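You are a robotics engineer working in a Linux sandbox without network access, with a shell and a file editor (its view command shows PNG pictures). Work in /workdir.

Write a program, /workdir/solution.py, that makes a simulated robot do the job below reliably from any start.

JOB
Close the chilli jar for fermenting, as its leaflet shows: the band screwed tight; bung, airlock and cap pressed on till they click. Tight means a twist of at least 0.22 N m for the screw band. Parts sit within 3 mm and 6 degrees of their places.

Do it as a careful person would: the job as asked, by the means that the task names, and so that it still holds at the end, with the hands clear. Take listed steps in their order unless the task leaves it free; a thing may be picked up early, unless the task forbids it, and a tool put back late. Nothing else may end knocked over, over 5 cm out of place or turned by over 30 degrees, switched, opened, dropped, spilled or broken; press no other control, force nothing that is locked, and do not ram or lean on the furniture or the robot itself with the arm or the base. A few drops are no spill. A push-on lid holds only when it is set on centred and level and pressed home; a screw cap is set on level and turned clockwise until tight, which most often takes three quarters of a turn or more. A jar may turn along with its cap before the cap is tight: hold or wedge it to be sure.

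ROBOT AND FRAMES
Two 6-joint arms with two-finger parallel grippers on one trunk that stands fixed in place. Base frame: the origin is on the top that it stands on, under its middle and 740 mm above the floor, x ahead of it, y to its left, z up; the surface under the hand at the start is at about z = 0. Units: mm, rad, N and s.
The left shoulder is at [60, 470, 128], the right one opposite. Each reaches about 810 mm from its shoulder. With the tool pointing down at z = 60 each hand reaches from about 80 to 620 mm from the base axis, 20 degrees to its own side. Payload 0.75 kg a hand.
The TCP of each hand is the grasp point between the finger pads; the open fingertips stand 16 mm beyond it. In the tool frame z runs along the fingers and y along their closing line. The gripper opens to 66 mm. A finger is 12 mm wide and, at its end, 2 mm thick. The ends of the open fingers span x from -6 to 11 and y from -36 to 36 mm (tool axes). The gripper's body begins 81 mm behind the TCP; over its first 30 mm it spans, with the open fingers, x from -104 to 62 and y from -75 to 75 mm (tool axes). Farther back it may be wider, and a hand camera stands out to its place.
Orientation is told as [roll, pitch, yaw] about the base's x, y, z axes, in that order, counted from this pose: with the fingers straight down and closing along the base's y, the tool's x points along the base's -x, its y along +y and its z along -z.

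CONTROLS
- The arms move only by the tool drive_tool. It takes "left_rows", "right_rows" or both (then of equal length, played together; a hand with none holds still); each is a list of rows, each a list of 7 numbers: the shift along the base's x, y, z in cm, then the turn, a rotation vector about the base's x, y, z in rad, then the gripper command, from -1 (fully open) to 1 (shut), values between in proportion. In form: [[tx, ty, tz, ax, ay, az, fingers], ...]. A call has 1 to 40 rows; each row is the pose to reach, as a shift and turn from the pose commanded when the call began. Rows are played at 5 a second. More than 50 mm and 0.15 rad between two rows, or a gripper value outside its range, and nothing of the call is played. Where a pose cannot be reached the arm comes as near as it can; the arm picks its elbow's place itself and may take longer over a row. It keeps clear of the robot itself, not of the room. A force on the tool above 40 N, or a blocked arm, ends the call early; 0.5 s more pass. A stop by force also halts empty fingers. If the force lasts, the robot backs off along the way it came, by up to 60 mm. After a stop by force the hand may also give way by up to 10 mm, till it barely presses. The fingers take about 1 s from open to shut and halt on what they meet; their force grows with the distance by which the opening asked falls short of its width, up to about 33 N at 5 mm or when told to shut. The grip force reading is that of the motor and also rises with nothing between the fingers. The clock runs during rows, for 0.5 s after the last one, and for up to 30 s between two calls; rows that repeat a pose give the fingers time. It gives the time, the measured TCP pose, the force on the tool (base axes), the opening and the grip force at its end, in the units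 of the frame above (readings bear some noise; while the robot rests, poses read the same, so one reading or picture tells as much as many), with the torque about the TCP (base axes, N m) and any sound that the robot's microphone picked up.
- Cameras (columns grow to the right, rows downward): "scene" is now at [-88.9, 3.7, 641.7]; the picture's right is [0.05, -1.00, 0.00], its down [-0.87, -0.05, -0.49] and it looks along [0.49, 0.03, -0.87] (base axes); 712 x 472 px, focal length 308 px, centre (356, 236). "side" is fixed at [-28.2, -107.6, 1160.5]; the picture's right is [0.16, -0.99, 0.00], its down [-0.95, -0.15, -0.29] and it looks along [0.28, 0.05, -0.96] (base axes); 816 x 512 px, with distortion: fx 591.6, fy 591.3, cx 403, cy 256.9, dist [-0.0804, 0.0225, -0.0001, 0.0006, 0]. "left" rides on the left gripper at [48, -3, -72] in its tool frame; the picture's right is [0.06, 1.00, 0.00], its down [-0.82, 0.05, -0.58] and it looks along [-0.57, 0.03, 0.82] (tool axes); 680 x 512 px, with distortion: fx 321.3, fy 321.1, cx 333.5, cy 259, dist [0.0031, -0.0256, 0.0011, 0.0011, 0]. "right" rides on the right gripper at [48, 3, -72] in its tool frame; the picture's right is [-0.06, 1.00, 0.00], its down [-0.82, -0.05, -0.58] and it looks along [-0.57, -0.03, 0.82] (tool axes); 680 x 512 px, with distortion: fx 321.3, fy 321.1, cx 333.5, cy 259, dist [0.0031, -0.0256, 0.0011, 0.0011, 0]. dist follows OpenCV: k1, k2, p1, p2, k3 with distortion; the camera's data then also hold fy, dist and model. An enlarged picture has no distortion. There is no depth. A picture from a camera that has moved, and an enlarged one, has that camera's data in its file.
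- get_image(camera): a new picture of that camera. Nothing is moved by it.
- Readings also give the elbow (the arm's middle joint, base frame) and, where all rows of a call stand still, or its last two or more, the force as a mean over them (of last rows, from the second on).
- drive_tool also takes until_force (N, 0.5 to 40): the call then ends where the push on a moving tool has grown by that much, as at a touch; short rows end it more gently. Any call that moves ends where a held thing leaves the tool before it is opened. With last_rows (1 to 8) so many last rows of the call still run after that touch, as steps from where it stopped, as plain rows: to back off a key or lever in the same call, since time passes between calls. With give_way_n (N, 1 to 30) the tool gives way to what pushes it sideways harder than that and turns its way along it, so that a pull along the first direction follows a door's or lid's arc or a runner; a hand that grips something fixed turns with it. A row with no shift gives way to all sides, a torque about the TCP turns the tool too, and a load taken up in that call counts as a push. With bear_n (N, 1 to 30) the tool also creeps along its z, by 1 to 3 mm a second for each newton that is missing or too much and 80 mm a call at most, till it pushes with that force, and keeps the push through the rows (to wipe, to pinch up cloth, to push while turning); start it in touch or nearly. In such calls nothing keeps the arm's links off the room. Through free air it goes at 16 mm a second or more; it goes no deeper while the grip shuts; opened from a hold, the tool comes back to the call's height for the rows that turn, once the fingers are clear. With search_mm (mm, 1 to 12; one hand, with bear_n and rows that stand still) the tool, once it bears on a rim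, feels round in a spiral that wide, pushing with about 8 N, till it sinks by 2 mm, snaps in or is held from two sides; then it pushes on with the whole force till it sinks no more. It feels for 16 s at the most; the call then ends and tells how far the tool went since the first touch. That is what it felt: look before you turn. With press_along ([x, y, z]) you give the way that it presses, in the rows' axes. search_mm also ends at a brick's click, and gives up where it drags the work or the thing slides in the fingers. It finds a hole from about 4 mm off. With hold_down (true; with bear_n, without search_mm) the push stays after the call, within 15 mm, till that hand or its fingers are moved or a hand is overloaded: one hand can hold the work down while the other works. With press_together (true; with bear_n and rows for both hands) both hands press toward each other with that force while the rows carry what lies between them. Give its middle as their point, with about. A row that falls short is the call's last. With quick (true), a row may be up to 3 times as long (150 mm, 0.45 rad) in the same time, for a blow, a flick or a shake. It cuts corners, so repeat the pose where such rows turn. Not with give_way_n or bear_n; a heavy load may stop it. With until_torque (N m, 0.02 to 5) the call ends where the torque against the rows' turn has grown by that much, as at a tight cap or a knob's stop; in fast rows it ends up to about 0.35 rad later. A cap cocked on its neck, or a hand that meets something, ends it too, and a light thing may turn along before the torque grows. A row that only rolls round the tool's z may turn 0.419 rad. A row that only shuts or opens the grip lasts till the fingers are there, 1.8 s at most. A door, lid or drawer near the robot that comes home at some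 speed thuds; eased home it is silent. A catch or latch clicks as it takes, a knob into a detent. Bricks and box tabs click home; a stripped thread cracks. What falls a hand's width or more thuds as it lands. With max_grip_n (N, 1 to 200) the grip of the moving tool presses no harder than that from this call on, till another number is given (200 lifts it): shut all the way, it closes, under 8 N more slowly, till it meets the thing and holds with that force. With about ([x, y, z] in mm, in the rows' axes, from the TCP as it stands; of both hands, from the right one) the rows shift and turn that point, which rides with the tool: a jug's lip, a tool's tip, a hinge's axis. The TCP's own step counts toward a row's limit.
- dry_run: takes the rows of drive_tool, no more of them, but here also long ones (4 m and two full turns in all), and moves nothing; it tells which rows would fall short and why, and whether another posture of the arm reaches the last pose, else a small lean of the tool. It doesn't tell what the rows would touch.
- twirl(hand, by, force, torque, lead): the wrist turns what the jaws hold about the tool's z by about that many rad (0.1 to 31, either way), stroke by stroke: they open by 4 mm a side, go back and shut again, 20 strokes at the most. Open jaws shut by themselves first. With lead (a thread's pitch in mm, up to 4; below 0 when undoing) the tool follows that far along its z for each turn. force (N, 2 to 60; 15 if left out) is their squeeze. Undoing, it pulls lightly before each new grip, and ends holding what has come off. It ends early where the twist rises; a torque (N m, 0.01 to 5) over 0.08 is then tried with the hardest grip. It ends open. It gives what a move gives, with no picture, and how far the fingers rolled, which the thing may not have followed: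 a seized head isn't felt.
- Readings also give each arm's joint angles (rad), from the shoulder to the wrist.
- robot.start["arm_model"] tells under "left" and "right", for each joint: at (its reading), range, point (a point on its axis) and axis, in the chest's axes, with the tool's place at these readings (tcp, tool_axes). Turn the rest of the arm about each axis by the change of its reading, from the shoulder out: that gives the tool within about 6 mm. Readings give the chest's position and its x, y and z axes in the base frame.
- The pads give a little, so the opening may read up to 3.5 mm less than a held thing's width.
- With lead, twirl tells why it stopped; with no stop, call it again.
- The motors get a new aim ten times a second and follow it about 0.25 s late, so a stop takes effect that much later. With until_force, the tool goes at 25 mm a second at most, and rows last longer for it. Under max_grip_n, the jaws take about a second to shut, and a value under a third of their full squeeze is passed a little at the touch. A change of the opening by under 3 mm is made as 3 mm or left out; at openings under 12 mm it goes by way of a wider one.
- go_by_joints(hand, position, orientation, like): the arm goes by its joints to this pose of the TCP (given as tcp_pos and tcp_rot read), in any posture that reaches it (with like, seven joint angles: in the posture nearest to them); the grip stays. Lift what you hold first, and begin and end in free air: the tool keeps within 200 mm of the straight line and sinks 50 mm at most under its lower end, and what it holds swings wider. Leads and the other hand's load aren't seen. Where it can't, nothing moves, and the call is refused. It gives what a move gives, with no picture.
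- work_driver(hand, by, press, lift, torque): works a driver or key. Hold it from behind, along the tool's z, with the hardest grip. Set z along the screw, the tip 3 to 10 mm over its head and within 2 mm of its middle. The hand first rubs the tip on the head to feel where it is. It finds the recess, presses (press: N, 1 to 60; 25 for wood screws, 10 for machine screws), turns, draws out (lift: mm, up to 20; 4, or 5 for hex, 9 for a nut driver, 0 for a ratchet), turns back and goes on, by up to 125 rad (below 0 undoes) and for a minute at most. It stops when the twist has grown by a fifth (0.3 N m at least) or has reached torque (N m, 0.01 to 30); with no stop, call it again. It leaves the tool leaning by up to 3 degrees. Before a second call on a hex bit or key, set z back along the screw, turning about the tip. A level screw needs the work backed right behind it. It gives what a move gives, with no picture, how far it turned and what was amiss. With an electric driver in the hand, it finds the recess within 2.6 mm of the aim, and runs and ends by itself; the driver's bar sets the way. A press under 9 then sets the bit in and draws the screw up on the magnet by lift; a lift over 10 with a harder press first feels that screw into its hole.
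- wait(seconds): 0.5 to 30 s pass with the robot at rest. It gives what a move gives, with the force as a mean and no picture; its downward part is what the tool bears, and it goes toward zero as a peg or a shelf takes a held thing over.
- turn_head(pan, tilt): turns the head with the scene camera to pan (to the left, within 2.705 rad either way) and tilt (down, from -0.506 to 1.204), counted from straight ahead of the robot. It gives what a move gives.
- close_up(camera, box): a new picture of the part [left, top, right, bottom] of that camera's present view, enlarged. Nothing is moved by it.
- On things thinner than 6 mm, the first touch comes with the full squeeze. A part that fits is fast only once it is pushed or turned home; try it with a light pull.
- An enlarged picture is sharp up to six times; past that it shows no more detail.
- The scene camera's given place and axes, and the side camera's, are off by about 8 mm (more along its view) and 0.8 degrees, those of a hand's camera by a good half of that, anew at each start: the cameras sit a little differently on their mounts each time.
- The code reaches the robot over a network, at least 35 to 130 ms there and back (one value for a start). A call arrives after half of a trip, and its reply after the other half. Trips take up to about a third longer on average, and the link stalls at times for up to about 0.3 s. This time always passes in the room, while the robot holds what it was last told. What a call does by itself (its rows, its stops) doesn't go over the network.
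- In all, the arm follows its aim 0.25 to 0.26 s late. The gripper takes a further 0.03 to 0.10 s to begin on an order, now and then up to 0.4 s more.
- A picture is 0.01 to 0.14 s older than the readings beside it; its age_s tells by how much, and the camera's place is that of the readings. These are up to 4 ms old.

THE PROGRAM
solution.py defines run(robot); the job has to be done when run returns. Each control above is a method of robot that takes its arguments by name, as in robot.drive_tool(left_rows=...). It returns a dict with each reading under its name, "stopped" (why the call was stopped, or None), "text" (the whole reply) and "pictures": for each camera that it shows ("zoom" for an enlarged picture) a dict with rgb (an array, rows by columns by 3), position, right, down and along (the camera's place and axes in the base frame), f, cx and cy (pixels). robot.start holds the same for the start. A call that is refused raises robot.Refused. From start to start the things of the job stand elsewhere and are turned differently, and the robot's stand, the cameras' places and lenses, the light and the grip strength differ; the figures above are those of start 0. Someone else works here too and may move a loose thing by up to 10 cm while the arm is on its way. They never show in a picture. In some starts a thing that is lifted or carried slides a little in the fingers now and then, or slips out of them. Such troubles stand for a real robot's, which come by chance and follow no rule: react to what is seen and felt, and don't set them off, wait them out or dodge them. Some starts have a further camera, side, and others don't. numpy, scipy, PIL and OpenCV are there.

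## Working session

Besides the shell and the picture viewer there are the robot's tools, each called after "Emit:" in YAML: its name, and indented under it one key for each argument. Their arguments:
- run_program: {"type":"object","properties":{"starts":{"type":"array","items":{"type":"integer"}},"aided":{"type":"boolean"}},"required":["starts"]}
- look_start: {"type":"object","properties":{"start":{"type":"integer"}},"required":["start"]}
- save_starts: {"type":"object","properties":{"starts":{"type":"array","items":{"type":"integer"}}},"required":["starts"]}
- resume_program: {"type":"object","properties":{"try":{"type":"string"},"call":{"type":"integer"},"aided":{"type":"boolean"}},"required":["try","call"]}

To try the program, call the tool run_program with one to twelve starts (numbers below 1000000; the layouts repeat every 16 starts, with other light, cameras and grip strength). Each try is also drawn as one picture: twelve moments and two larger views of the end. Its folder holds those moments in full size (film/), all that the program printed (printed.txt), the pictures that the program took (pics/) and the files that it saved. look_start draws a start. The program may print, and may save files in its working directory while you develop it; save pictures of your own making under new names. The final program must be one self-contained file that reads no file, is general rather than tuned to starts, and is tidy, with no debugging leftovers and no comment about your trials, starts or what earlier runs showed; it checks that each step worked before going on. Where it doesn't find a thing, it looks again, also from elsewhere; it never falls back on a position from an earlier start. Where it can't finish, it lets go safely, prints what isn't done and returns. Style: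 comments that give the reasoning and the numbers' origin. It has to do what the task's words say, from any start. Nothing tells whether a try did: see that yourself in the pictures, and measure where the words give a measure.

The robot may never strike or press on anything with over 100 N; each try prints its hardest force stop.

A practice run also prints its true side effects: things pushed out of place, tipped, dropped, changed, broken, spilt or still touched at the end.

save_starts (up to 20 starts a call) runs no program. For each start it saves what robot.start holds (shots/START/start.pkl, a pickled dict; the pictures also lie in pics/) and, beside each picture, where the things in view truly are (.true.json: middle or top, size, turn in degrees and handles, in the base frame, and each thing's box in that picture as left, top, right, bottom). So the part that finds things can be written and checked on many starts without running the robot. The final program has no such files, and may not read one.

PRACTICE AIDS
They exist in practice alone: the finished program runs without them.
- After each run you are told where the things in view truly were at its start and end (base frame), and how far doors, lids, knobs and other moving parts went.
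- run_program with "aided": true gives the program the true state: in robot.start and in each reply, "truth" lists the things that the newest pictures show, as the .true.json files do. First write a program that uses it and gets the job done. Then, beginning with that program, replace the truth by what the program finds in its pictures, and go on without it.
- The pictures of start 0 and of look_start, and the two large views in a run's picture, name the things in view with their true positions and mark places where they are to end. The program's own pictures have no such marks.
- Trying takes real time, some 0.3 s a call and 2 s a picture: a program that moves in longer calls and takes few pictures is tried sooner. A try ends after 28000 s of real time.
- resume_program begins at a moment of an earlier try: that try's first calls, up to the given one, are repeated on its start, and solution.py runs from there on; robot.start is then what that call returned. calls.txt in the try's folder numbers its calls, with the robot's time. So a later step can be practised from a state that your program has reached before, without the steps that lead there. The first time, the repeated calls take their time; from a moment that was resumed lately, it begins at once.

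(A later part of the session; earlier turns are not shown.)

```bash
cd /workdir && cat src/e_arm.py src/f_room.py src/i_job.py
```

```text
# ---------------------------------------------------------------- moving one arm

def tool_reading(reply, side):
    axes = Rotation.from_euler('xyz', reply[side + '_tcp_rot']).as_matrix() @ DOWNWARD
    return pose(axes, np.array(reply[side + '_tcp_pos']))


class Arm:
    """Moves the true tool along true paths, through joints that stick."""

    # A joint follows its aim only once the aim leads by this much (found by stepping to and fro).
    STICTION = np.array([4.5, 8.5, 7.5, 2.0, 2.5, 4.0]) / 1000
    DROOP = np.array([0, 14, 11, 0, 0, 0]) / 1000  # and gravity holds it this far past its aim
    STIFFNESS = np.array([43, 265, 227, 10, 37, 10.4])  # N m per rad between a joint and its aim
    WIDEST = 66.0

    def __init__(self, robot, side, survey):
        self.robot, self.side, self.survey, self.chain = robot, side, survey, survey.chains[side]
        self.lead = np.zeros(6)  # how far each joint's aim is ahead of it, within its stiction
        self.strain = np.zeros(6)  # and how much farther, while the tool pushes on something
        self.q = self.chain.solve(tool_reading(robot.start, side))
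        self.grip, self.gripped = -1.0, 0.0  # the gripper's command, and its opening when it last took hold
        self.held, self.hold = None, None  # the thing in the fingers, and its pose in the tool frame
        self.note(robot.start)

    @property
    def tool(self):
        return self.survey.tool(self.side, self.q)

    def note_joints(self, q):
        self.lead = np.clip(self.lead - (q - self.q), -self.STICTION, self.STICTION)
        self.q = q

    def note(self, reply):
        self.note_joints(self.chain.solve(tool_reading(reply, self.side)))
        self.width = reply[self.side + '_grip_width']
        self.force = np.array(reply.get(self.side + '_mean force', reply[self.side + '_wrist_force']))
        self.torque = np.array(reply[self.side + '_torque'])

    def drive(self, rows, **options):
        """rows: shifts in mm and rotation vectors."""
        rows = [[*map(float, row[:3] / 10), *map(float, row[3:]), float(self.grip)] for row in np.array(rows, float)]
        reply = self.robot.drive_tool(**{self.side + '_rows': rows}, **options)
        self.note(reply)
        return reply

    def play(self, path, push=None, **options):
        """Run through these joint angles, one a row, with each aim leading its joint's motion.

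        With push (a force), the aims are set off as far as the joints will give under that force,
        so that the tool presses that way and no other.
        """
        start, lead, aims = self.q, self.lead, []
        origin = self.chain.tool(start + lead + self.strain - self.DROOP)
        strain = np.zeros(6) if push is None else self.levers() @ push / self.STIFFNESS
        for k, (q, step) in enumerate(zip(path, np.diff([start, *path], axis=0) + (strain - self.strain) / len(path))):
            lead = lead + (np.sign(step) * self.STICTION - lead) * np.minimum(np.abs(step) / 0.0008, 1) ** 2
            aims.append(q + lead + self.strain + (strain - self.strain) * (k + 1) / len(path) - self.DROOP)
        aim, aims = aims[-1], self.chain.tool(aims + aims[-1:])
        self.lead = lead + path[-1] - start  # note() takes off what the joints really did
        reply = self.drive(np.c_[aims[:, :3, 3] - origin[:3, 3], rotvec(aims[:, :3, :3] @ origin[:3, :3].T)], **options)
        # A joint that has come along is at the edge of its stiction, whatever the sums say.
        dragged = (np.abs(self.q - start) > 0.004) & (np.abs(lead) > 0.99 * self.STICTION)
        self.lead = np.where(dragged, lead, self.lead)
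        self.strain = np.zeros(6) if push is None or reply['stopped'] else aim + self.DROOP - self.q - self.lead
        return reply

    def levers(self):
        """How far the TCP moves for each joint, in metres per rad."""
        return (self.chain.tool(self.q + 1e-4 * np.eye(6)) - self.chain.tool(self.q))[:, :3, 3] * 10

    def spaced(self, corners, pace):
        """Joint angles along a polyline, at most pace mm and 0.11 rad of the tool's motion apart."""
        fine = np.vstack([np.linspace(a, b, 30) for a, b in zip(corners, corners[1:])])
        T = self.chain.tool(fine)
        turns = norm(rotvec(T[1:, :3, :3] @ np.swapaxes(T[:-1, :3, :3], 1, 2)), axis=1)
        rows = np.r_[0, np.cumsum(np.maximum(norm(np.diff(T[:, :3, 3], axis=0), axis=1) / pace, turns / 0.11) + 1e-9)]
        n = int(rows[-1]) + 1
        # The first and last rows are half as long, for a soft start and stop.
        marks = np.r_[(np.arange(n) + 0.5) * rows[-1] / n, rows[-1]]
        return np.stack([np.interp(marks, rows, joint) for joint in fine.T], 1)

    def travel(self, corners):
        """Go through free air. A call lands some 4 % of its length off, so a long way ends with a short call."""
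        path = self.spaced([self.q, *corners], 35)
        ends = [*range(20, len(path) - 4, 20), *([len(path) - 3] if len(path) > 6 else [])]
        for piece in np.split(path, ends):
            self.demand(self.play(self.spaced([self.q, piece[0]], 25)[1:-1].tolist() + piece.tolist()))

    def glide(self, T, pace=15.0, **options):
        """One straight move of the true tool to the pose T."""
        here = self.tool
        shift, turn = T[:3, 3] - here[:3, 3], rotvec(T[:3, :3] @ here[:3, :3].T)
        n = int(max(norm(shift) / pace, norm(turn) / 0.08, 4 * ('push' in options or self.strain.any()))) + 1
        share = np.arange(1, n + 1)[:, None] / n
        poses = pose(rot(share * turn) @ here[:3, :3], here[:3, 3] + share * shift)
        return self.play(self.survey.joints(self.side, poses), **options)

    def miss(self, T):
        """How far the tool is from T: sideways and in height (mm), and turned (rad)."""
        off = T[:3, 3] - self.tool[:3, 3]
        return norm(off[:2]), abs(off[2]), norm(rotvec(T[:3, :3] @ self.tool[:3, :3].T))

    def go(self, T, within=2.0, pace=15.0):
        for _ in range(5):
            self.demand(self.glide(T, pace))
            sideways, height, turn = self.miss(T)
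            if sideways < within and height < within + 0.5 and turn < 0.01 + 0.005 * within:
                return
        if max(sideways, height) > within + 3:
            raise Trouble('the %s arm does not get to its pose' % self.side)

    def demand(self, reply):
        if self.held and self.width < self.gripped - 5:
            raise Trouble('the %s has left the fingers' % self.held.name)
        if reply['stopped']:
            raise Trouble('the %s arm was stopped: %s' % (self.side, reply['stopped']))

    def open_to(self, width):
        self.grip = np.clip(1 - 2 * width / self.WIDEST, -1, 1)
        return self.drive(np.zeros((2, 6)))

    def squeeze(self, force):
        self.grip = 1.0
        self.drive(np.zeros((4, 6)), max_grip_n=force)
        self.gripped = self.width

    def look(self, points=None):
        """A picture from this hand; an enlarged one if there are points to frame."""
        if points is None:
            picture = self.robot.get_image(camera=self.side)['pictures'][self.side]
        else:
            lens = self.robot.start['pictures'][self.side]
            local = apply(inv(self.survey.camera(self.side, self.q)), points)
            box = frame_box(lens, [lens['cx'], lens['cy']] + lens['f'] * local[:, :2] / np.maximum(local[:, 2:], 1))
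            picture = self.robot.close_up(camera=self.side, box=box)['pictures']['zoom']
        self.note_joints(self.chain.solve(camera_pose(picture) @ inv(self.survey.mounts[self.side])))
        view = View(picture, self.side, self.q)
        view.pose = self.survey.camera(self.side, self.q)
        Fingers(self.width).cover(view, self.tool)
        return view


def frame_box(lens, pixels):
    """A box of the picture's own proportions around these pixels, enlarging five times at most."""
    size = np.array(lens['rgb'].shape[1::-1])
    low, high = np.clip(pixels.min(0), 0, size), np.clip(pixels.max(0), 0, size)
    half = np.clip(((high - low) / size).max(), 0.2, 1) * size / 2
    middle = np.clip((low + high) / 2, half, size - half)
    return [int(v) for v in (*(middle - half), *(middle + half))]


# ---------------------------------------------------------------- keeping clear of things

def hand_balls(width):
    """The hand as balls (x, y, z, radius) in the tool frame; the body's size is the robot's own figure."""
    balls = []
    for back in (0, 6, 12, 20, 30, 42, 54, 66, 80):
        corners = finger_section(width, back)
        corners = np.vstack([corners, (corners + np.roll(corners, 1, 0)) / 2])
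        balls += [[*corner * [1, side, 1], back / 20] for corner in corners for side in (-1, 1)]
    for x, y in itertools.product(np.linspace(-92, 50, 8), np.linspace(-63, 63, 7)):
        balls.append([x, y, -93, 18])
    balls += [[48, 0, -80, 22], [-85, 0, -125, 35], [40, 0, -125, 35], [-35, 0, -125, 45], [0, 0, -160, 45]]
    return np.array(balls)


class Room:
    """Upright posts (x, y, radius, top) that stand for everything on the table."""

    # The robot's own mast, leaning back from its foot.
    MAST = [(10, 0, 58, 20), (5, 0, 28, 80), (-15, 0, 28, 180), (-40, 0, 28, 300), (-70, 0, 30, 700)]

    def __init__(self, posts, far, sides):
        self.posts, self.far, self.sides = self.MAST + posts, far, sides

    def gap(self, centres, radii):
        """The least gap between any of these balls and the room, over the last axis."""
        x, y, z = np.moveaxis(centres, -1, 0)
        # Beyond the parts stand things that were not surveyed: leaflets ahead, other work at the sides.
        gaps = [np.maximum(self.far - x, z - 290), np.maximum(np.minimum(y - self.sides[0], self.sides[1] - y), z - 100)]
        gaps.append(np.where(radii > 2, z - 4, 6 * z + 3))  # only a fingertip may come right down to the table
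        least = np.min(gaps, 0)
        for px, py, radius, top in self.posts:
            out, up = np.hypot(x - px, y - py) - radius, z - top
            least = np.minimum(least, np.where((out > 0) & (up > 0), np.hypot(out, up), np.maximum(out, up)))
        return (least - radii).min(-1)

    def clearance(self, arm, q, width, load=None):
        """The least gap of the hand, the forearm and a load (balls in the tool frame) at these joint angles."""
        elbow, wrist, T = arm.chain.links(q, arm.survey.flaws[arm.side][6:])
        balls = hand_balls(width) if load is None else np.vstack([hand_balls(width), load])
        centres = apply(T, balls[:, :3])
        forearm = wrist[..., None, :] + np.linspace(0, 1, 7)[:, None] * (elbow - wrist)[..., None, :]
        own_stand = norm(centres[..., :2] - arm.chain.shoulder[:2], axis=-1) - balls[:, 3] - 60
        return np.min([self.gap(centres, balls[:, 3]), self.gap(forearm, np.full(7, 40.0)), own_stand.min(-1)], 0)

    def route(self, arm, goal, load=None):
        """The corners of a way to these joint angles: straight if that is clear, else up, over and down."""
        def raised(q, height, ahead):
            _, wrist, T = arm.chain.links(q)
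            to = wrist - arm.chain.shoulder + [ahead, 0, max(height - wrist[2], 0)]
            to[:2] *= min(1, np.sqrt(max(585 ** 2 - to[2] ** 2, 1)) / norm(to[:2]))
            return arm.chain.solve(shifted(T, arm.chain.shoulder + to - wrist))

        ends = self.clearance(arm, np.array([arm.q, goal]), arm.width, load)
        ways = [[goal]] + [[raised(arm.q, height, ahead), raised(goal, height, ahead), goal]
                           for ahead in (0, 50, -50, 110) for height in range(320, 520, 30)]
        best = (-np.inf, None)
        for corners in ways:
            path = arm.spaced([arm.q, *corners], 12)
            # The margin is 20 mm, but for the first and last steps, which start from the ends' own gaps.
            steps = np.arange(len(path))
            need = np.minimum(20, np.minimum(ends[0] - 2 + steps, ends[1] - 2 + steps[::-1]))
            slack = (self.clearance(arm, path, arm.width, load) - need).min()
            if arm.chain.spare(path).min() > -0.15 and slack > best[0]:
                best = (slack, corners)
            if best[0] >= 0:
                break
        if best[0] < -12:
            raise Trouble('no clear way for the %s arm' % arm.side)
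        return best[1]


# ---------------------------------------------------------------- the job

class Job(Hands):
    def look_round(self):
        bench = self.bench
        bench.spots = [arm.chain.shoulder[:2] * [7, 0.5] for arm in self.arms]
        views = self.head_views(TILES)
        bench.spots = []
        bench.find_holder(views)
        things = sorted(bench.things.values(), key=lambda thing: -thing.shape.radius)
        for thing in things:
            bench.recognise(views, thing, np.inf)
        self.use(min(self.arms, key=lambda arm: norm(arm.chain.shoulder - bench.jar.middle + 40 * Y * 0)))
        bench.find_holder([bench.furnish(view) for view in views])
        for thing in things:
            if thing.pose is None or not self.inspect(thing):
                self.find(thing)

    def seating(self, thing, arm, hold, width):
        """Cost and tool pose for seating the part, held so."""
        part, bench = thing.part, self.bench
        if angle(hold[:3, 2], -Z) > np.radians(part.lean + 8) or width != part.width:
            return np.inf, None
        goals = shifted(SPINS, bench.things[part.onto].pose[:3, 3] + Z * part.seat)
        return self.placing(arm, hold, width, goals, part.rim - part.seat + 45, bench.room(thing, *bench.stack()))

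    def direct(self, thing):
        """The best grasp from which the part can go straight to its seat, if there is one."""
        options = [(grasp.cost + self.seating(thing, grasp.arm, grasp.hold, grasp.width)[0], grasp) for grasp in self.grasps(thing)]
        cost, grasp = min(options, key=lambda option: option[0], default=(np.inf, None))
        return grasp if cost < np.inf else None

    def aim(self, arm):
        """Measure the held part and what it goes onto in one picture; return the latter's pose."""
        thing, base = arm.held, self.bench.things[arm.held.part.onto]
        rim = base.pose[:3, 3] + Z * thing.part.rim
        view = arm.look(np.vstack([thing.corners(arm.tool @ arm.hold, 4), rim + 40 * SPINS[:, :3, 0]]))
        self.see_hold(arm, view)
        return self.measure(view, base)

    def bring(self, arm):
        """Carry the part to just over its seat; return the tool pose that would seat it."""
        thing = arm.held
        part, base = thing.part, self.bench.things[thing.part.onto]
        tool = self.seating(thing, arm, arm.hold, arm.span)[1]
        aside = -unit(tool[:3, 0] * [1, 1, 0]) * 18
        self.travel(arm, self.aligned(arm, tool, base.pose[:3, 3] + Z * (part.rim + 45) + aside))
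        T = self.aim(arm)
        arm.go(self.aligned(arm, tool, T[:3, 3] + Z * (part.rim + 18)), 1)
        seated = self.aligned(arm, tool, T[:3, 3] + Z * part.seat)
        arm.go(shifted(seated, Z * (part.rim - part.seat + 8)), 0.8)
        arm.go(shifted(seated, Z * (part.rim - part.seat + 2)), 0.4)
        return seated
```

```bash
cd /workdir && cat src/g_bench.py
```

```text
# ---------------------------------------------------------------- what stands where

# In the leaflet's order. Heights are along the axis, as the sections above give them.
#   onto, seat, rim: what the part goes onto; the height of its place there; the height that it has to clear
#   width, grip:     the diameter that the fingers take, and the height that their tips reach down to
#   squeeze, lean:   the grip's force, and how far in degrees the tool may lean to the part's axis
#   waist:           height and diameter at which it is taken when it lies on its side or upside down
Part = namedtuple('Part', 'onto seat rim width grip squeeze lean waist')
PARTS = {
    'weight': Part('jar', 80, 106.5, 14, 14.5, 20, 0, (5, 37)),
    'seal': Part('jar', 104, 106.5, 52, 0.7, 3, 0, (2, 52)),
    'insert': Part('jar', 103, 108, 26, 10, 20, 20, (6.5, 52)),
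    'band': Part('jar', 94.3, 112, 60.4, 6, 33, 0, (10, 60.4)),
    'bung': Part('insert', 9, 17, 23, 10.5, 33, 30, (13, 23)),
    'airlock': Part('bung', 2, 18, 32, 42, 33, 90, (42, 32)),
    'float': Part('airlock', 20, 66, 20, 30, 12, 30, (22, 20)),
    'cap': Part('airlock', 56, 66, 39, 3.5, 33, 30, (6.5, 39)),
}
COLOURS = {'jar': 'red', 'weight': 'white', 'seal': 'orange', 'insert': 'white', 'band': 'yellow', 'bung': 'black',
           'airlock': 'white', 'float': 'blue', 'cap': 'red'}
RAILS = 16  # the height of the rails on which the seal is laid out
SPINS = pose(spin(Z, np.radians(np.arange(0, 360, 15))))


class Thing:
    def __init__(self, name):
        self.name, self.shape, self.colour, self.part = name, SHAPES[name], COLOURS[name], PARTS.get(name)
        self.pose, self.mark, self.sure, self.fitted = None, None, False, False
        self.level = 0.0  # the height of what it rests on
        self.former, self.mistaken = None, []  # its last known spot; spots where it turned out not to be
        # Slopes of its axis at rest, the usual one first. The airlock cannot stand on its stem.
        self.slopes = {'jar': [0], 'seal': [0], 'airlock': [np.pi / 2, np.pi], 'insert': [0, np.pi],
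                       'weight': [0, np.pi, 2.3]}.get(name, [0, np.pi, np.pi / 2])

    @property
    def middle(self):
        return apply(self.pose, self.shape.middle[None])[0]

    @property
    def top(self):
        return self.pose[2, 3] + self.shape.depth(angle(self.pose[:3, 2], -Z))

    def corners(self, T=None, margin=0.0):
        ring = (self.shape.radius + margin) * SPINS[::3, :3, 0]
        return apply(self.pose if T is None else T, np.vstack([ring - Z * margin, ring + Z * (self.shape.height + margin)]))

    def posts(self):
        if self.name == 'jar':
            return [(*self.pose[:2, 3], 38, 86), (*self.pose[:2, 3], 28, 107)]
        shape = self.shape
        if abs(self.pose[2, 2]) > 0.9:
            return [(*self.middle[:2], shape.radius, self.top)]
        n = int(shape.height / shape.radius) + 1
        spots = apply(self.pose, np.outer((np.arange(n) + 0.5) / n * shape.height, Z))
        return [(x, y, np.hypot(shape.radius, shape.height / n / 2), self.top) for x, y, _ in spots]

    def at_rest(self, axis):
        """The direction nearest to this one that its axis can have at rest."""
        slope = min(self.slopes, key=lambda slope: abs(slope - angle(axis, Z)))
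        return unit(axis * [1, 1, 0]) * np.sin(slope) + Z * np.cos(slope)


class Bench:
    """What stands where on the table, as far as the pictures have shown."""

    def __init__(self, survey, arms):
        self.survey, self.arms = survey, arms
        self.things = {name: Thing(name) for name in SHAPES}
        self.jar = self.things['jar']
        self.aids = []  # posts for the wooden holder and the seal's rest
        self.bare = None  # on the grid: how much like the empty mat it looks
        self.spots = []  # where things have surely stood
        self.open = norm(GRID, axis=-1) > 60  # all but the feet of the mast and the arms
        for arm in arms:
            self.open &= norm(GRID[..., :2] - arm.chain.shoulder[:2], axis=-1) > 110

    def standing(self, *but):
        held = [arm.held for arm in self.arms]
        return [thing for thing in self.things.values() if thing.pose is not None and thing not in (*held, *but)]

    def stack(self):
        return [thing for thing in self.things.values() if thing.fitted or thing is self.jar]

    def room(self, *but):
        """The parts and the holder are set out to be got at, so there is a hand's room around them."""
        (_, right), (far, left) = np.min(self.spots, 0), np.max(self.spots, 0)
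        # The seal's rest is lower than its rails, so that fingers can get at the seal.
        posts = [(x, y, radius, top - 4 * (top == RAILS)) for x, y, radius, top in self.aids]
        posts += [post for thing in self.standing(*but) for post in thing.posts()]
        return Room(posts, far + 45, (right - 100, left + 250))

    def find_holder(self, views):
        """A wooden holder, 120 x 50 x 26 mm, stands between the arms, in the way of low fingers."""
        def seen(colour, height):
            return np.max([from_above(view, view.tint(colour), height) for view in views], 0)

        self.bare, wood, best = seen('mat', 0), seen('wood', 18), (0.25, None, None)
        around = np.moveaxis(np.mgrid[-45:46, -45:46], 0, -1) * CELL
        for R in SPINS[:12, :2, :2]:
            beyond = (np.abs(around @ R) - [60, 27]).max(-1)
            inside, hem = beyond < 0, (beyond > 6) & (beyond < 24)
            score = cv2.filter2D(wood, -1, inside / inside.sum() - 1.5 * hem / hem.sum(), borderType=cv2.BORDER_REPLICATE)
            index = np.unravel_index((score * self.open * (np.abs(GRID[..., 1]) < 270)).argmax(), score.shape)
            if score[index] > best[0]:
                best = (score[index], GRID[index][:2], R[:, 0])
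        _, middle, along = best
        self.aids = [post for post in self.aids if post[3] == RAILS]
        if middle is not None:
            self.aids += [(*(middle + step * along), 31, 26) for step in (-44, -15, 15, 44)]
            self.spots += [middle + [85, 0], middle - [0, 100]]

    # ---- keeping the record

    def set_down(self, thing, T, level):
        """Note a thing's new place; an upright one serves as a landmark."""
        thing.pose, thing.level, thing.mark, thing.former = T, level, None, T[:3, 3]
        if T[2, 2] > 0.99:
            thing.mark = self.survey.new_mark(T[:3, 3], level)
        self.restack()

    def forget(self, thing):
        thing.pose, thing.mark, thing.fitted = None, None, False

    def restack(self):
        for thing in self.stack():
            if thing.fitted and self.jar.pose is not None:
                thing.pose = shifted(self.things[thing.part.onto].pose, Z * thing.part.seat)

    def adjust(self, view):
        self.survey.adjust()
        for thing in self.things.values():
            if thing.mark is not None:
                thing.pose = pose(origin=self.survey.marks[thing.mark])
        self.restack()
        self.furnish(view)

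    def furnish(self, view):
        view.pose = self.survey.camera(view.camera, view.stance)
        view.solids = [(thing.shape, thing.pose) for thing in self.standing()]
        view.solids += [(arm.held.shape, arm.tool @ arm.hold) for arm in self.arms if arm.held]
        if self.jar.pose is not None:
            view.solids.append((FILLING, self.jar.pose))
        return view

    # ---- measuring what is known

    def track(self, view, thing, slack=3.0):
        """Measure a thing near the place where it is expected."""
        scatter = self.survey.scatter(view, thing.middle, self.jar.mark if thing.fitted else thing.mark)
        T = slide(view, thing.shape, thing.pose, min(3 * scatter + slack, 45))[1]
        found = fit(view, thing.shape, T, [scatter + 3] * 3 + [0.05 if abs(T[2, 2]) > 0.9 else 0.1] * 2)
        return found if found.support > 0.25 and found.share > 0.3 else None

    def sight(self, view):
        """Measure every landmark in the view, the largest first, as each narrows the search for the next."""
        self.furnish(view)
        seen = {}
        marks = [thing for thing in self.standing() if thing.mark is not None
                 and view.shows(thing.corners(), thing.shape).mean() > 0.5]
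        for thing in sorted(marks, key=lambda thing: -thing.shape.span * view.scale(thing.middle)):
            found = thing.shape.span * view.scale(thing.middle) > 25 and self.track(view, thing)
            if found:
                seen[thing] = inv(view.pose) @ found.pose, found
                self.survey.add(view, thing.mark, found, thing.shape.radius)
                self.adjust(view)
        return {thing: found._replace(pose=view.pose @ local) for thing, (local, found) in seen.items()}

    def settled(self, thing, found):
        """A fitted pose, drawn toward the known level and slope of the thing at rest."""
        T = found.pose
        axis = T[:3, 2]
        want = thing.at_rest(axis) if not thing.fitted else Z
        height = thing.pose[2, 3] if thing.fitted else thing.level + thing.shape.depth(angle(want, Z))
        rows, pulls = [np.r_[T[2, :3], 0, 0] / 0.6], [(height - T[2, 3]) / 0.6]
        for about in (X, Y) if abs(want[2]) > 0.9 else [unit(np.cross(Z, axis))]:
            rows.append(np.r_[0, 0, 0, about @ T[:3, :2]] / 0.006)
            pulls.append(about @ swing(axis, want) / 0.006)
        rows = np.array(rows)
        step = np.linalg.solve(found.sureness + rows.T @ rows, rows.T @ pulls)
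        return T @ pose(rot(np.r_[step[3:], 0]), step[:3])

    def turned_over(self, view, thing, T):
        """The pose end for end, if that explains more of the picture's edges than T does."""
        other = T @ pose(DOWNWARD, Z * thing.shape.height)
        if np.allclose(thing.at_rest(other[:3, 2]), other[:3, 2], atol=0.2):
            other = fit(view, thing.shape, slide(view, thing.shape, other, 8)[1], [3] * 3 + [0.05] * 2).pose
            # An edge in the right place agrees by 0.7 or so, one in the wrong place by 0.
            if other is not None and np.subtract(*[(agreement(view, thing.shape, P)[1] - 0.25).sum() for P in (other, T)]) > 10:
                return other

    # ---- finding what is not

    def grounded(self, view, thing, T):
        """Slide a fitted pose along the line of sight till something bears it; return that pose and level."""
        axis, middle = thing.at_rest(T[:3, 2]), apply(T, thing.shape.middle[None])[0]
        lift = thing.shape.depth(angle(axis, Z)) + axis[2] * thing.shape.height / 2
        posts = np.array([(0, 0, 9999, 0), *((x, y, radius - 9, top) for x, y, radius, top in self.aids),
                          *(post for other in self.standing(thing) for post in other.posts())])
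        for level in sorted(set(posts[posts[:, 3] < 50, 3]), key=lambda level: abs(level + lift - middle[2])):
            spot = view.on_level(view.project(middle), level + lift) - Z * lift
            under = norm(posts[:, :2] - spot[:2], axis=1) < posts[:, 2] + 0.3 * thing.shape.radius
            if posts[under, 3].max() == level:
                return thing.shape.resting(axis, spot), level
        return None, None

    def recognise(self, views, thing, reach):
        """Look for the thing within this reach of its last known spot, and note it if it is there."""
        area = self.open if thing.former is None else self.open & (norm(GRID - thing.former, axis=-1) < reach)
        finds = []
        # True finds have a likeness of 0.4 (the glass jar) to 0.9. What is unusual ranks lower:
        # an odd way of lying, lying on another thing, or far out from the others.
        for slopes, handicap in ((thing.slopes[:1], 0), (thing.slopes[1:], 0.12)):
            for view in views if slopes and not any(find[0] > 0.5 for find in finds) else []:
                for score, found in search(self.furnish(view), thing.shape, thing.colour, area, slopes):
                    T, level = self.grounded(view, thing, found.pose)
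                    if T is not None and score > 0.33:
                        score -= handicap + 0.2 * (level > 0) + 0.3 * sum(norm(T[:3, 3] - spot) < 30 for spot in thing.mistaken)
                        if len(self.spots) > 4:
                            score -= norm(T[:2, 3] - np.clip(T[:2, 3], np.min(self.spots, 0), np.max(self.spots, 0))) / 500
                        finds.append((score, view, found, T, level))
        if not finds:
            return False
        score, view, found, T, level = max(finds, key=lambda find: find[0])
        if thing.name == 'seal' and level == 0 and view.tint_at('wood', thing.corners(T, -10)).mean() > 0.3:
            self.aids.append((*view.on_level(view.project(T[:3, 3]), RAILS)[:2], 46, RAILS))
            T, level = self.grounded(view, thing, found.pose)
        self.set_down(thing, T, level)
        thing.sure = score > 0.7 or thing is self.jar or view.camera != 'scene'
        if thing.sure:
            self.spots.append(thing.middle[:2])
        if thing.mark is not None:
            self.survey.add(view, thing.mark, found, thing.shape.radius)
            self.adjust(view)
        return True
```

```bash
cd /workdir && cat src/h_hands.py dev/hooks.py dev/x3.py build.py
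```

```text
# ---------------------------------------------------------------- looking, picking and putting down

Grasp = namedtuple('Grasp', 'cost arm hold width tool')  # hold: the part's pose in the tool frame


class Hands:
    """Both arms at the bench. One works at a time; the other waits above its own side."""

    def __init__(self, robot):
        self.robot, start = robot, robot.start
        sides = ('left', 'right')
        chains = {side: Chain(start['arm_model'][side], np.array(start['chest position'])) for side in sides}
        mounts = {side: inv(tool_reading(start, side)) @ camera_pose(start['pictures'][side]) for side in sides}
        self.survey = Survey(chains, mounts)
        self.arms = [Arm(robot, side, self.survey) for side in sides]
        self.bench = Bench(self.survey, self.arms)
        self.calibrated = []

    # ---- getting about

    def travel(self, arm, T):
        load = np.c_[arm.held.corners(arm.hold), np.full(16, 2.0)] if arm.held else None
        arm.travel(self.bench.room().route(arm, self.survey.joints(arm.side, T), load))

    def park(self, arm):
        T = pose(DOWNWARD, arm.chain.shoulder + [240, 0, 190])
        if norm(arm.tool[:3, 3] - T[:3, 3]) > 60:
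            self.travel(arm, T)

    def use(self, arm):
        for other in self.arms:
            if other is not arm:
                self.park(other)
        if arm not in self.calibrated:
            self.calibrate(arm)

    def calibrate(self, arm):
        """Look at the parts from differently turned and leaned poses, then at the hand's own fingers."""
        arm.open_to(66)
        spots = np.array([thing.middle[:2] for thing in self.bench.standing() if thing.mark is not None])
        near = spots[np.argsort(norm(spots - arm.chain.shoulder[:2], axis=1))[:5]]
        aim = np.r_[(near.mean(0) + self.bench.jar.middle[:2]) / 2, 0]
        out = unit((aim - arm.chain.shoulder) * [1, 1, 0])
        for yaw, lean in ((-1.5, 0.15), (0, -0.3), (0, 0.15), (1.5, 0.15)):
            R = rot(Z * (np.arctan2(out[1], out[0]) + yaw)) @ rot(Y * lean) @ DOWNWARD
            sightline = R @ unit([-0.35, 0, 1])
            poses = np.array([pose(R, aim + sightline * height / sightline[2] - R @ HAND_CAMERA - out * nearer)
                              for nearer in (0, 30, -30, 60, -60, 90, -90, 130, -130, 180, 240) for height in (250, 290, 330)])
            q = self.survey.joints(arm.side, poses)
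            good = (arm.chain.spare(q) > 0.05) & (self.bench.room().clearance(arm, q, 66) > 40)
            if good.any():
                self.travel(arm, poses[good.argmax()])
                self.bench.sight(arm.look())
        arm.open_to(30)
        fingers = Fingers(arm.width)
        view = arm.look(apply(arm.tool, fingers.edges(None)[0] * [1.2, 1.2, 1] + Z * 4))
        view.blocked[:] = 0
        found = fit(view, fingers, slide(view, fingers, arm.tool, 5)[1], [2.5] * 3 + [0.02] * 3)
        if found.support > 0.4:
            self.survey.add_fingers(view, found)
            self.bench.adjust(view)
        self.calibrated.append(arm)

    def lookout(self, arm, spot, distances=(220, 280, 350, 450)):
        """Cost and tool pose for a look at this spot from above, well clear of everything."""
        options = [(distance / 100 + 2 * abs(lean - 0.3), R, distance) for distance in distances for lean in (0.3, 0.55, 0, -0.3)
                   for R in SPINS[::2, :3, :3] @ rot(Y * lean) @ DOWNWARD]
        poses = np.array([pose(R, spot - R @ (HAND_CAMERA + unit([-0.6, 0, 0.8]) * distance)) for _, R, distance in options])
        q = self.survey.joints(arm.side, poses)
        room, eyes = self.bench.room(), apply(poses, HAND_CAMERA[None])
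        sightlines = spot + (eyes - spot) * np.linspace(0.25, 1, 12)[:, None]
        good = (arm.chain.spare(q) > 0.05) & (room.clearance(arm, q, 66) > 35) & (poses[:, 2, 3] > 90)
        cost = np.array([option[0] for option in options]) + 0.3 * np.abs(q - arm.q).sum(1)
        cost += 3 * (room.gap(sightlines, np.full(12, 10.0)) < 0) + 3 * (arm not in self.calibrated)
        return np.where(good, cost, np.inf).min(), poses[np.where(good, cost, np.inf).argmin()]

    def look_down(self, spot):
        """Bring the handiest free arm's camera over this spot."""
        cost, T, arm = min(((*self.lookout(arm, spot), arm) for arm in self.arms if not arm.held), key=lambda each: each[0])
        if cost < np.inf:
            self.use(arm)
            arm.open_to(66)
            self.travel(arm, T)
            return arm

    # ---- finding

    def head_views(self, spots):
        """Enlarged pictures from the head, of 310 x 370 mm of the table around each spot."""
        for arm in self.arms:
            self.park(arm)
        self.robot.turn_head(pan=0.15, tilt=1.1)
        lens = self.robot.get_image(camera='scene')['pictures']['scene']
        whole, views = View(lens, 'scene', camera_pose(lens)), []
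        for x, y in spots:
            corners = np.array(list(itertools.product((x - 155, x + 155), (y - 185, y + 185), [20])))
            picture = self.robot.close_up(camera='scene', box=frame_box(lens, whole.project(corners)))['pictures']['zoom']
            views.append(self.bench.furnish(View(picture, 'scene', camera_pose(picture))))
        return views

    def find(self, thing):
        """Search ever more widely for a thing whose place is not known, and look at it from near by."""
        def searches():
            if thing.former is not None:
                yield self.head_views([thing.former[:2]]), 150
            yield self.head_views(TILES), np.inf
            for spot in ([] if thing.former is None else [thing.former[:2]]) + TILES:
                arm = self.look_down(np.r_[spot, 0])
                yield [arm.look()] if arm else [], np.inf

        for views, reach in searches():
            if self.bench.recognise(views, thing, reach) and self.inspect(thing):
                return
        raise Trouble('the %s is nowhere to be seen' % thing.name)

    def inspect(self, thing):
        """Make sure from near by that a doubtful find is the part, and of how it lies."""
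        arm = not thing.sure and self.look_down(thing.middle)
        if arm:
            spot, view = thing.middle, arm.look(thing.corners(margin=35))
            self.bench.sight(view)
            self.bench.forget(thing)
            if not self.bench.recognise([view], thing, 70):
                thing.mistaken.append(spot)
        return thing.pose is not None

    def measure(self, view, thing, slack=3.0):
        """The thing's pose in this view; if it is not where it was, it is noted as moved."""
        bench = self.bench
        found = bench.sight(view).get(thing) or bench.track(view, thing, slack)
        if not found or likeness(view, thing.shape, thing.colour, found.pose) < 0.12:
            moved = bench.jar if thing.fitted else thing
            bench.forget(moved)
            raise Trouble('the %s is not where it was' % moved.name)
        return bench.settled(thing, found)

    # ---- choosing hand and grasp

    def cheapest(self, arm, stations, width, room, load=None):
        """The cheapest of several alternatives; stations are the tool poses that each has to pass."""
        q = self.survey.joints(arm.side, np.array(stations))
        spare = arm.chain.spare(q).min(0)
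        cost = np.full(len(spare), np.inf)
        good = spare > 0.02
        if good.any():
            gap = room.clearance(arm, q[:, good], width, load).min(0)
            cost[good] = np.where(gap > 2, 30 / np.maximum(gap, 1), np.inf) + 0.3 / (spare[good] + 0.1)
            cost[good] += 0.25 * np.abs(q[0, good, 5]) + 0.5 * np.abs(q[0, good, 3])
        return cost.min(), stations[0][cost.argmin()]

    def grasps(self, thing):
        """The ways to take the thing: for each arm and each lean of the tool to the part's axis, the best."""
        part, room = thing.part, self.bench.room(thing)
        slope = round(np.degrees(angle(thing.pose[:3, 2], Z)), -1)
        # The fingers close along a level line, so on a sloping part there are only two ways round.
        starts = thing.pose @ (SPINS[::12] if 0 < slope < 180 else SPINS)
        for arm, lean in itertools.product(self.arms, range(-170, 181, 10)):
            if abs(abs(lean) - slope) > 55:
                continue
            R = rot(Y * np.radians(lean)) @ DOWNWARD
            if slope == 0 and abs(lean) <= part.lean:
                width, tip = part.width, Z * (part.grip + 0.06 * abs(lean))
            else:
                width, tip = part.waist[1], Z * part.waist[0] + R[:, 2] * min(thing.shape.height / 5, 6)
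                # The fingertip is 10 mm wide; leaning, its corner has to stay off the table.
                low = apply(thing.pose, tip[None])[0, 2] - thing.level - 5 * np.sin(np.radians(abs(abs(lean) - slope)))
                tip = tip - R[:, 2] * max(1.5 - low, 0)
            hold = inv(pose(R, tip - R @ TIP))
            tools = starts @ inv(hold)
            stations = [tools, tools @ pose(origin=-Z * 70), shifted(tools, Z * 35)]
            cost, tool = self.cheapest(arm, stations, opening(width), room)
            if cost < np.inf:
                cost += 0.06 * min(abs(lean), 45) + 0.01 * abs(lean) + 2 * (arm not in self.calibrated)
                yield Grasp(cost, arm, hold, width, tool)

    def placing(self, arm, hold, width, goals, rise, room):
        """Cost and tool pose for setting a part, held so, at the best of these goals."""
        tools = goals @ inv(hold)
        return self.cheapest(arm, [tools, shifted(tools, Z * rise)], min(width + 8, 66), room)

    # ---- picking

    def approach(self, thing, grasp):
        """Come near in two steps, measuring the thing anew at each; return the tool pose that takes it."""
        arm, tool = grasp.arm, grasp.tool
        self.use(arm)
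        arm.open_to(66)
        self.travel(arm, tool @ pose(origin=-Z * 70))
        for back in (30, 17):
            view = arm.look(thing.corners(margin=8) if back < 30 else None)
            T, planned = self.measure(view, thing, back / 2), tool @ grasp.hold
            other = self.bench.turned_over(view, thing, T) if back < 30 else None
            if other is not None:
                self.bench.set_down(thing, *self.bench.grounded(view, thing, other))
                raise Trouble('the %s lies the other way round' % thing.name)
            if abs(T[2, 2]) < 0.9:
                tool = turned(tool, swing(unit(planned[:3, 2] * [1, 1, 0]), unit(T[:3, 2] * [1, 1, 0])), planned[:3, 3])
            tool = shifted(tool, T[:3, 3] - planned[:3, 3])
            if back < 30:
                arm.open_to(opening(grasp.width))
            arm.go(tool @ pose(origin=-Z * back), back / 20)
        return tool

    def pick(self, thing, grasp):
        arm = grasp.arm
        tool = self.approach(thing, grasp)
        arm.go(tool @ pose(origin=-Z * 6), 1.5)
        arm.go(tool, 0.7)
        arm.squeeze(thing.part.squeeze)
        arm.held, arm.hold, arm.span, thing.mark = thing, grasp.hold, grasp.width, None
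        arm.go(shifted(arm.tool, Z * 35), 5)

    def see_hold(self, arm, view):
        """Measure how the part really sits between the fingers."""
        thing = arm.held
        guess = slide(self.bench.furnish(view), thing.shape, arm.tool @ arm.hold, 4)[1]
        found = fit(view, thing.shape, guess, [2] * 3 + [0.08] * 2)
        if found.support < 0.25:
            raise Trouble('the %s is not seen in the fingers' % thing.name)
        arm.hold = inv(arm.tool) @ found.pose
        self.bench.furnish(view)

    def aligned(self, arm, tool, origin, axis=Z):
        """The tool pose near this one that puts the held part's origin and axis here."""
        T = tool @ arm.hold
        return shifted(turned(tool, swing(T[:3, 2], axis), T[:3, 3]), origin - T[:3, 3])

    def let_go(self, arm, gap=6):
        arm.held.pose = arm.tool @ arm.hold
        arm.held = None
        arm.open_to(arm.span + gap)


HAND_CAMERA = np.array([48.0, 0, -72])  # in the tool frame
TILES = list(itertools.product((150, 380), (115, 400, -170)))  # middles of overlapping pictures of the table


def opening(width):
    return min(width + 18, Arm.WIDEST)



# ================= dev hooks
import os,re,json,pickle,time,traceback,io
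from PIL import Image
np.set_printoptions(precision=2,suppress=True,linewidth=220)
START=int(re.search(r'start(\d+)',os.getcwd()).group(1)) if 'start' in os.getcwd() else 0
LOG=open('log.txt','w',buffering=1)
def log(*a):print(*a,file=LOG)
class Spy:
    def __init__(s,r,n=0):s._r=r;s.start=r.start;s.Refused=r.Refused;s.n=n;s.t=r.start['time'];s.last=r.start
    def __getattr__(s,k):
        f=getattr(s._r,k)
        def g(**kw):
            r=f(**kw);s.n+=1;s.t=r.get('time',s.t)
            if 'time' in r:s.last=r
            if k in('drive_tool','twirl','wait'):
                h='left' if 'left_rows' in kw or kw.get('hand')=='left' else 'right'
                rows=kw.get(h+'_rows',[[0]*7]);o={a:b for a,b in kw.items() if 'rows' not in a or a=='last_rows'}
                extra=[l for l in r['text'].split('\n') if 'allow a turn' not in l and not re.match(r'(time|left_|right_|chest|head|left joints|right joints)',l.strip())]
                log(f'  #{s.n} t{s.t:.0f} {h[0]} n{len(rows)}',np.array(rows[-1][:3])*10,o or '','p',r[h+'_tcp_pos'],'F',r[h+'_wrist_force'],'T',r[h+'_torque'],'w',r[h+'_grip_width'],r[h+'_grasp_force'],*extra,*[f'{a}={b}' for a,b in r.items() if not re.match('time|left|right|chest|head|text|pictures|stopped',a)])
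            return r
        return g
_vi=View.__init__
SPY=[None];VIEWS=[]
def _init(self,picture,camera,stance):
    _vi(self,picture,camera,stance);self.n=SPY[0].n if SPY[0] else 0;self.drawn=[];self.picture=picture
    flush();VIEWS.append(self)
View.__init__=_init
def flush():
    while VIEWS:
        v=VIEWS.pop();im=v.rgb.copy()
        for px,col in v.drawn:
            for p in px:cv2.circle(im,tuple(np.round(p*8).astype(int)),5,col,-1,cv2.LINE_AA,3)
        cv2.drawContours(im,cv2.findContours(v.blocked,cv2.RETR_LIST,cv2.CHAIN_APPROX_SIMPLE)[0],-1,(0,160,255),1)
        cv2.putText(im,str(v.n),(5,22),0,.8,(255,0,255),2)
        os.makedirs('v',exist_ok=True);Image.fromarray(im).save(f'v/{v.n:03d}.jpg',quality=88)
        d=dict(camera=v.camera,stance=v.stance,pose=v.pose,blocked=np.packbits(v.blocked),solids=[(NAMES.get(id(s),'fill'),T) for s,T in v.solids],fits=getattr(v,'fits',[]))
        pickle.dump(d,open(f'v/{v.n:03d}.pkl','wb'))
NAMES={id(s):n for n,s in SHAPES.items()}
_fit=fit
def fit(view,shape,guess,sigma,*a,**k):
    f=_fit(view,shape,guess,sigma,*a,**k);nm=NAMES.get(id(shape),'fingers')
    if f.pose is not None:
        if f.support>.2:view.drawn.append((outline(view,shape,f.pose)[1][::2],(0,255,0)))
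        view.fits=getattr(view,'fits',[])+[(nm,tuple(f))]
        log(f'  v{view.n} {nm} sup {f.support:.2f} sh {f.share:.2f} at',f.pose[:3,3].round(1),'ax',np.degrees(f.pose[:3,2]).round(1),'d',(f.pose-guess)[:3,3].round(1))
    else:log(f'  v{view.n} {nm} nofit')
    return f
class _P(pickle.Pickler):
    def persistent_id(s,o):
        if isinstance(o,Spy):return ('robot',)
        if isinstance(o,Lathe):return ('shape',NAMES[id(o)])
        if isinstance(o,type) and o.__name__ in('Job','Bench','Arm','Thing','Survey','Chain','Grasp','Part','Fit'):return ('cls',o.__name__)
class _U(pickle.Unpickler):
    def persistent_load(s,p):return SPY[0] if p[0]=='robot' else SHAPES[p[1]] if p[0]=='shape' else globals()[p[1]]
def save(name,job,**more):
    _P(open(f'ck_{name}.pkl','wb')).dump((SPY[0].n,SPY[0].start,job,more));log('CHECKPOINT',name,'call',SPY[0].n)
def restore(robot,path):
    SPY[0]=Spy(robot);n,start,job,more=_U(open('/workdir/runs/'+path,'rb')).load();SPY[0].n=n;SPY[0].start=start
    for t in job.bench.things.values():t.part=PARTS.get(t.name)
    return job,more
def truth0():
    t=json.load(open(f'/workdir/shots/{START%16}/pics/000_scene.true.json'));return {x['name']:x for x in next(v for v in t.values() if isinstance(v,list))}
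LONG={'jar':'chilli jar','weight':'stoneware weight','seal':'rubber seal','insert':'lid insert','band':'screw band','bung':'rubber bung','airlock':'airlock','float':'airlock float','cap':'airlock cap'}

_tr=Trouble.__init__
def _ti(self,*a):Exception.__init__(self,*a);log('TROUBLE',*a)
Trouble.__init__=_ti
def state(job):
    for t in job.bench.things.values():log('   ',t.name,None if t.pose is None else (t.pose[:3,3].round(1),t.pose[:3,2].round(2)),t.level,t.sure,t.fitted)
def get(job,name):
    b=job.bench;th=b.things[name]
    for k in range(4):
        try:
            for t in (b.jar,th):
                if t.pose is None:job.find(t)
            arm=next((a for a in job.arms if a.held),None)
            if not arm:
                g=job.direct(th);log('grasp',g.arm.side,g.cost,np.degrees(angle(g.hold[:3,2],-Z)));job.pick(th,g);arm=g.arm;save(name+'_held',job)
            seated=job.bring(arm);save(name+'_over',job,seated=seated);return arm,th,seated
        except Trouble:pass
def lower(arm,seated,steps,**k):
    for dz in steps:
        arm.glide(shifted(seated,Z*dz),5,**k);log('lower',dz,(arm.tool-seated)[:3,3])
def check(job,arm,th):
    arm.go(arm.tool@pose(origin=-Z*40),4);arm.open_to(66)
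    v=arm.look(th.corners(margin=22));job.bench.sight(v);f=job.bench.track(v,th)
    if f:log('CHECK',th.name,f.pose[:3,3]-job.bench.jar.pose[:3,3],np.degrees(f.pose[:3,2]))
    th.fitted=True;job.bench.restack();save(th.name,job)
def run(robot):
    SPY[0]=robot=Spy(robot);job=Job(robot)
    try:
        job.look_round();state(job);save('round',job)
        arm,th,seated=get(job,'weight');lower(arm,seated,(18,8,3,1,-1,-3));job.let_go(arm,5);check(job,arm,th)
        arm,th,seated=get(job,'seal');lower(arm,seated,(3,1.5,0.5));job.let_go(arm,8);check(job,arm,th)
        arm,th,seated=get(job,'insert');lower(arm,seated,(4,2,0,-2,-4));job.let_go(arm,8);check(job,arm,th)
        arm,th,seated=get(job,'band');lower(arm,seated,(14,10,7,4,2,0));save('band_on',job,seated=seated)
    except Exception:traceback.print_exc();log(traceback.format_exc())
    flush()
import glob,sys
src=''.join(open(f).read() for f in sorted(glob.glob('/workdir/src/[a-z]_*.py')))
open('/workdir/dev/main.py','w').write(src.rstrip()+'\n')
if len(sys.argv)>1:
    if sys.argv[1]=='final':open('/workdir/solution.py','w').write(src.rstrip()+'\n')
    else:open('/workdir/solution.py','w').write(src+open('/workdir/dev/hooks.py').read()+'\n'+open('/workdir/dev/'+sys.argv[1]).read())
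```

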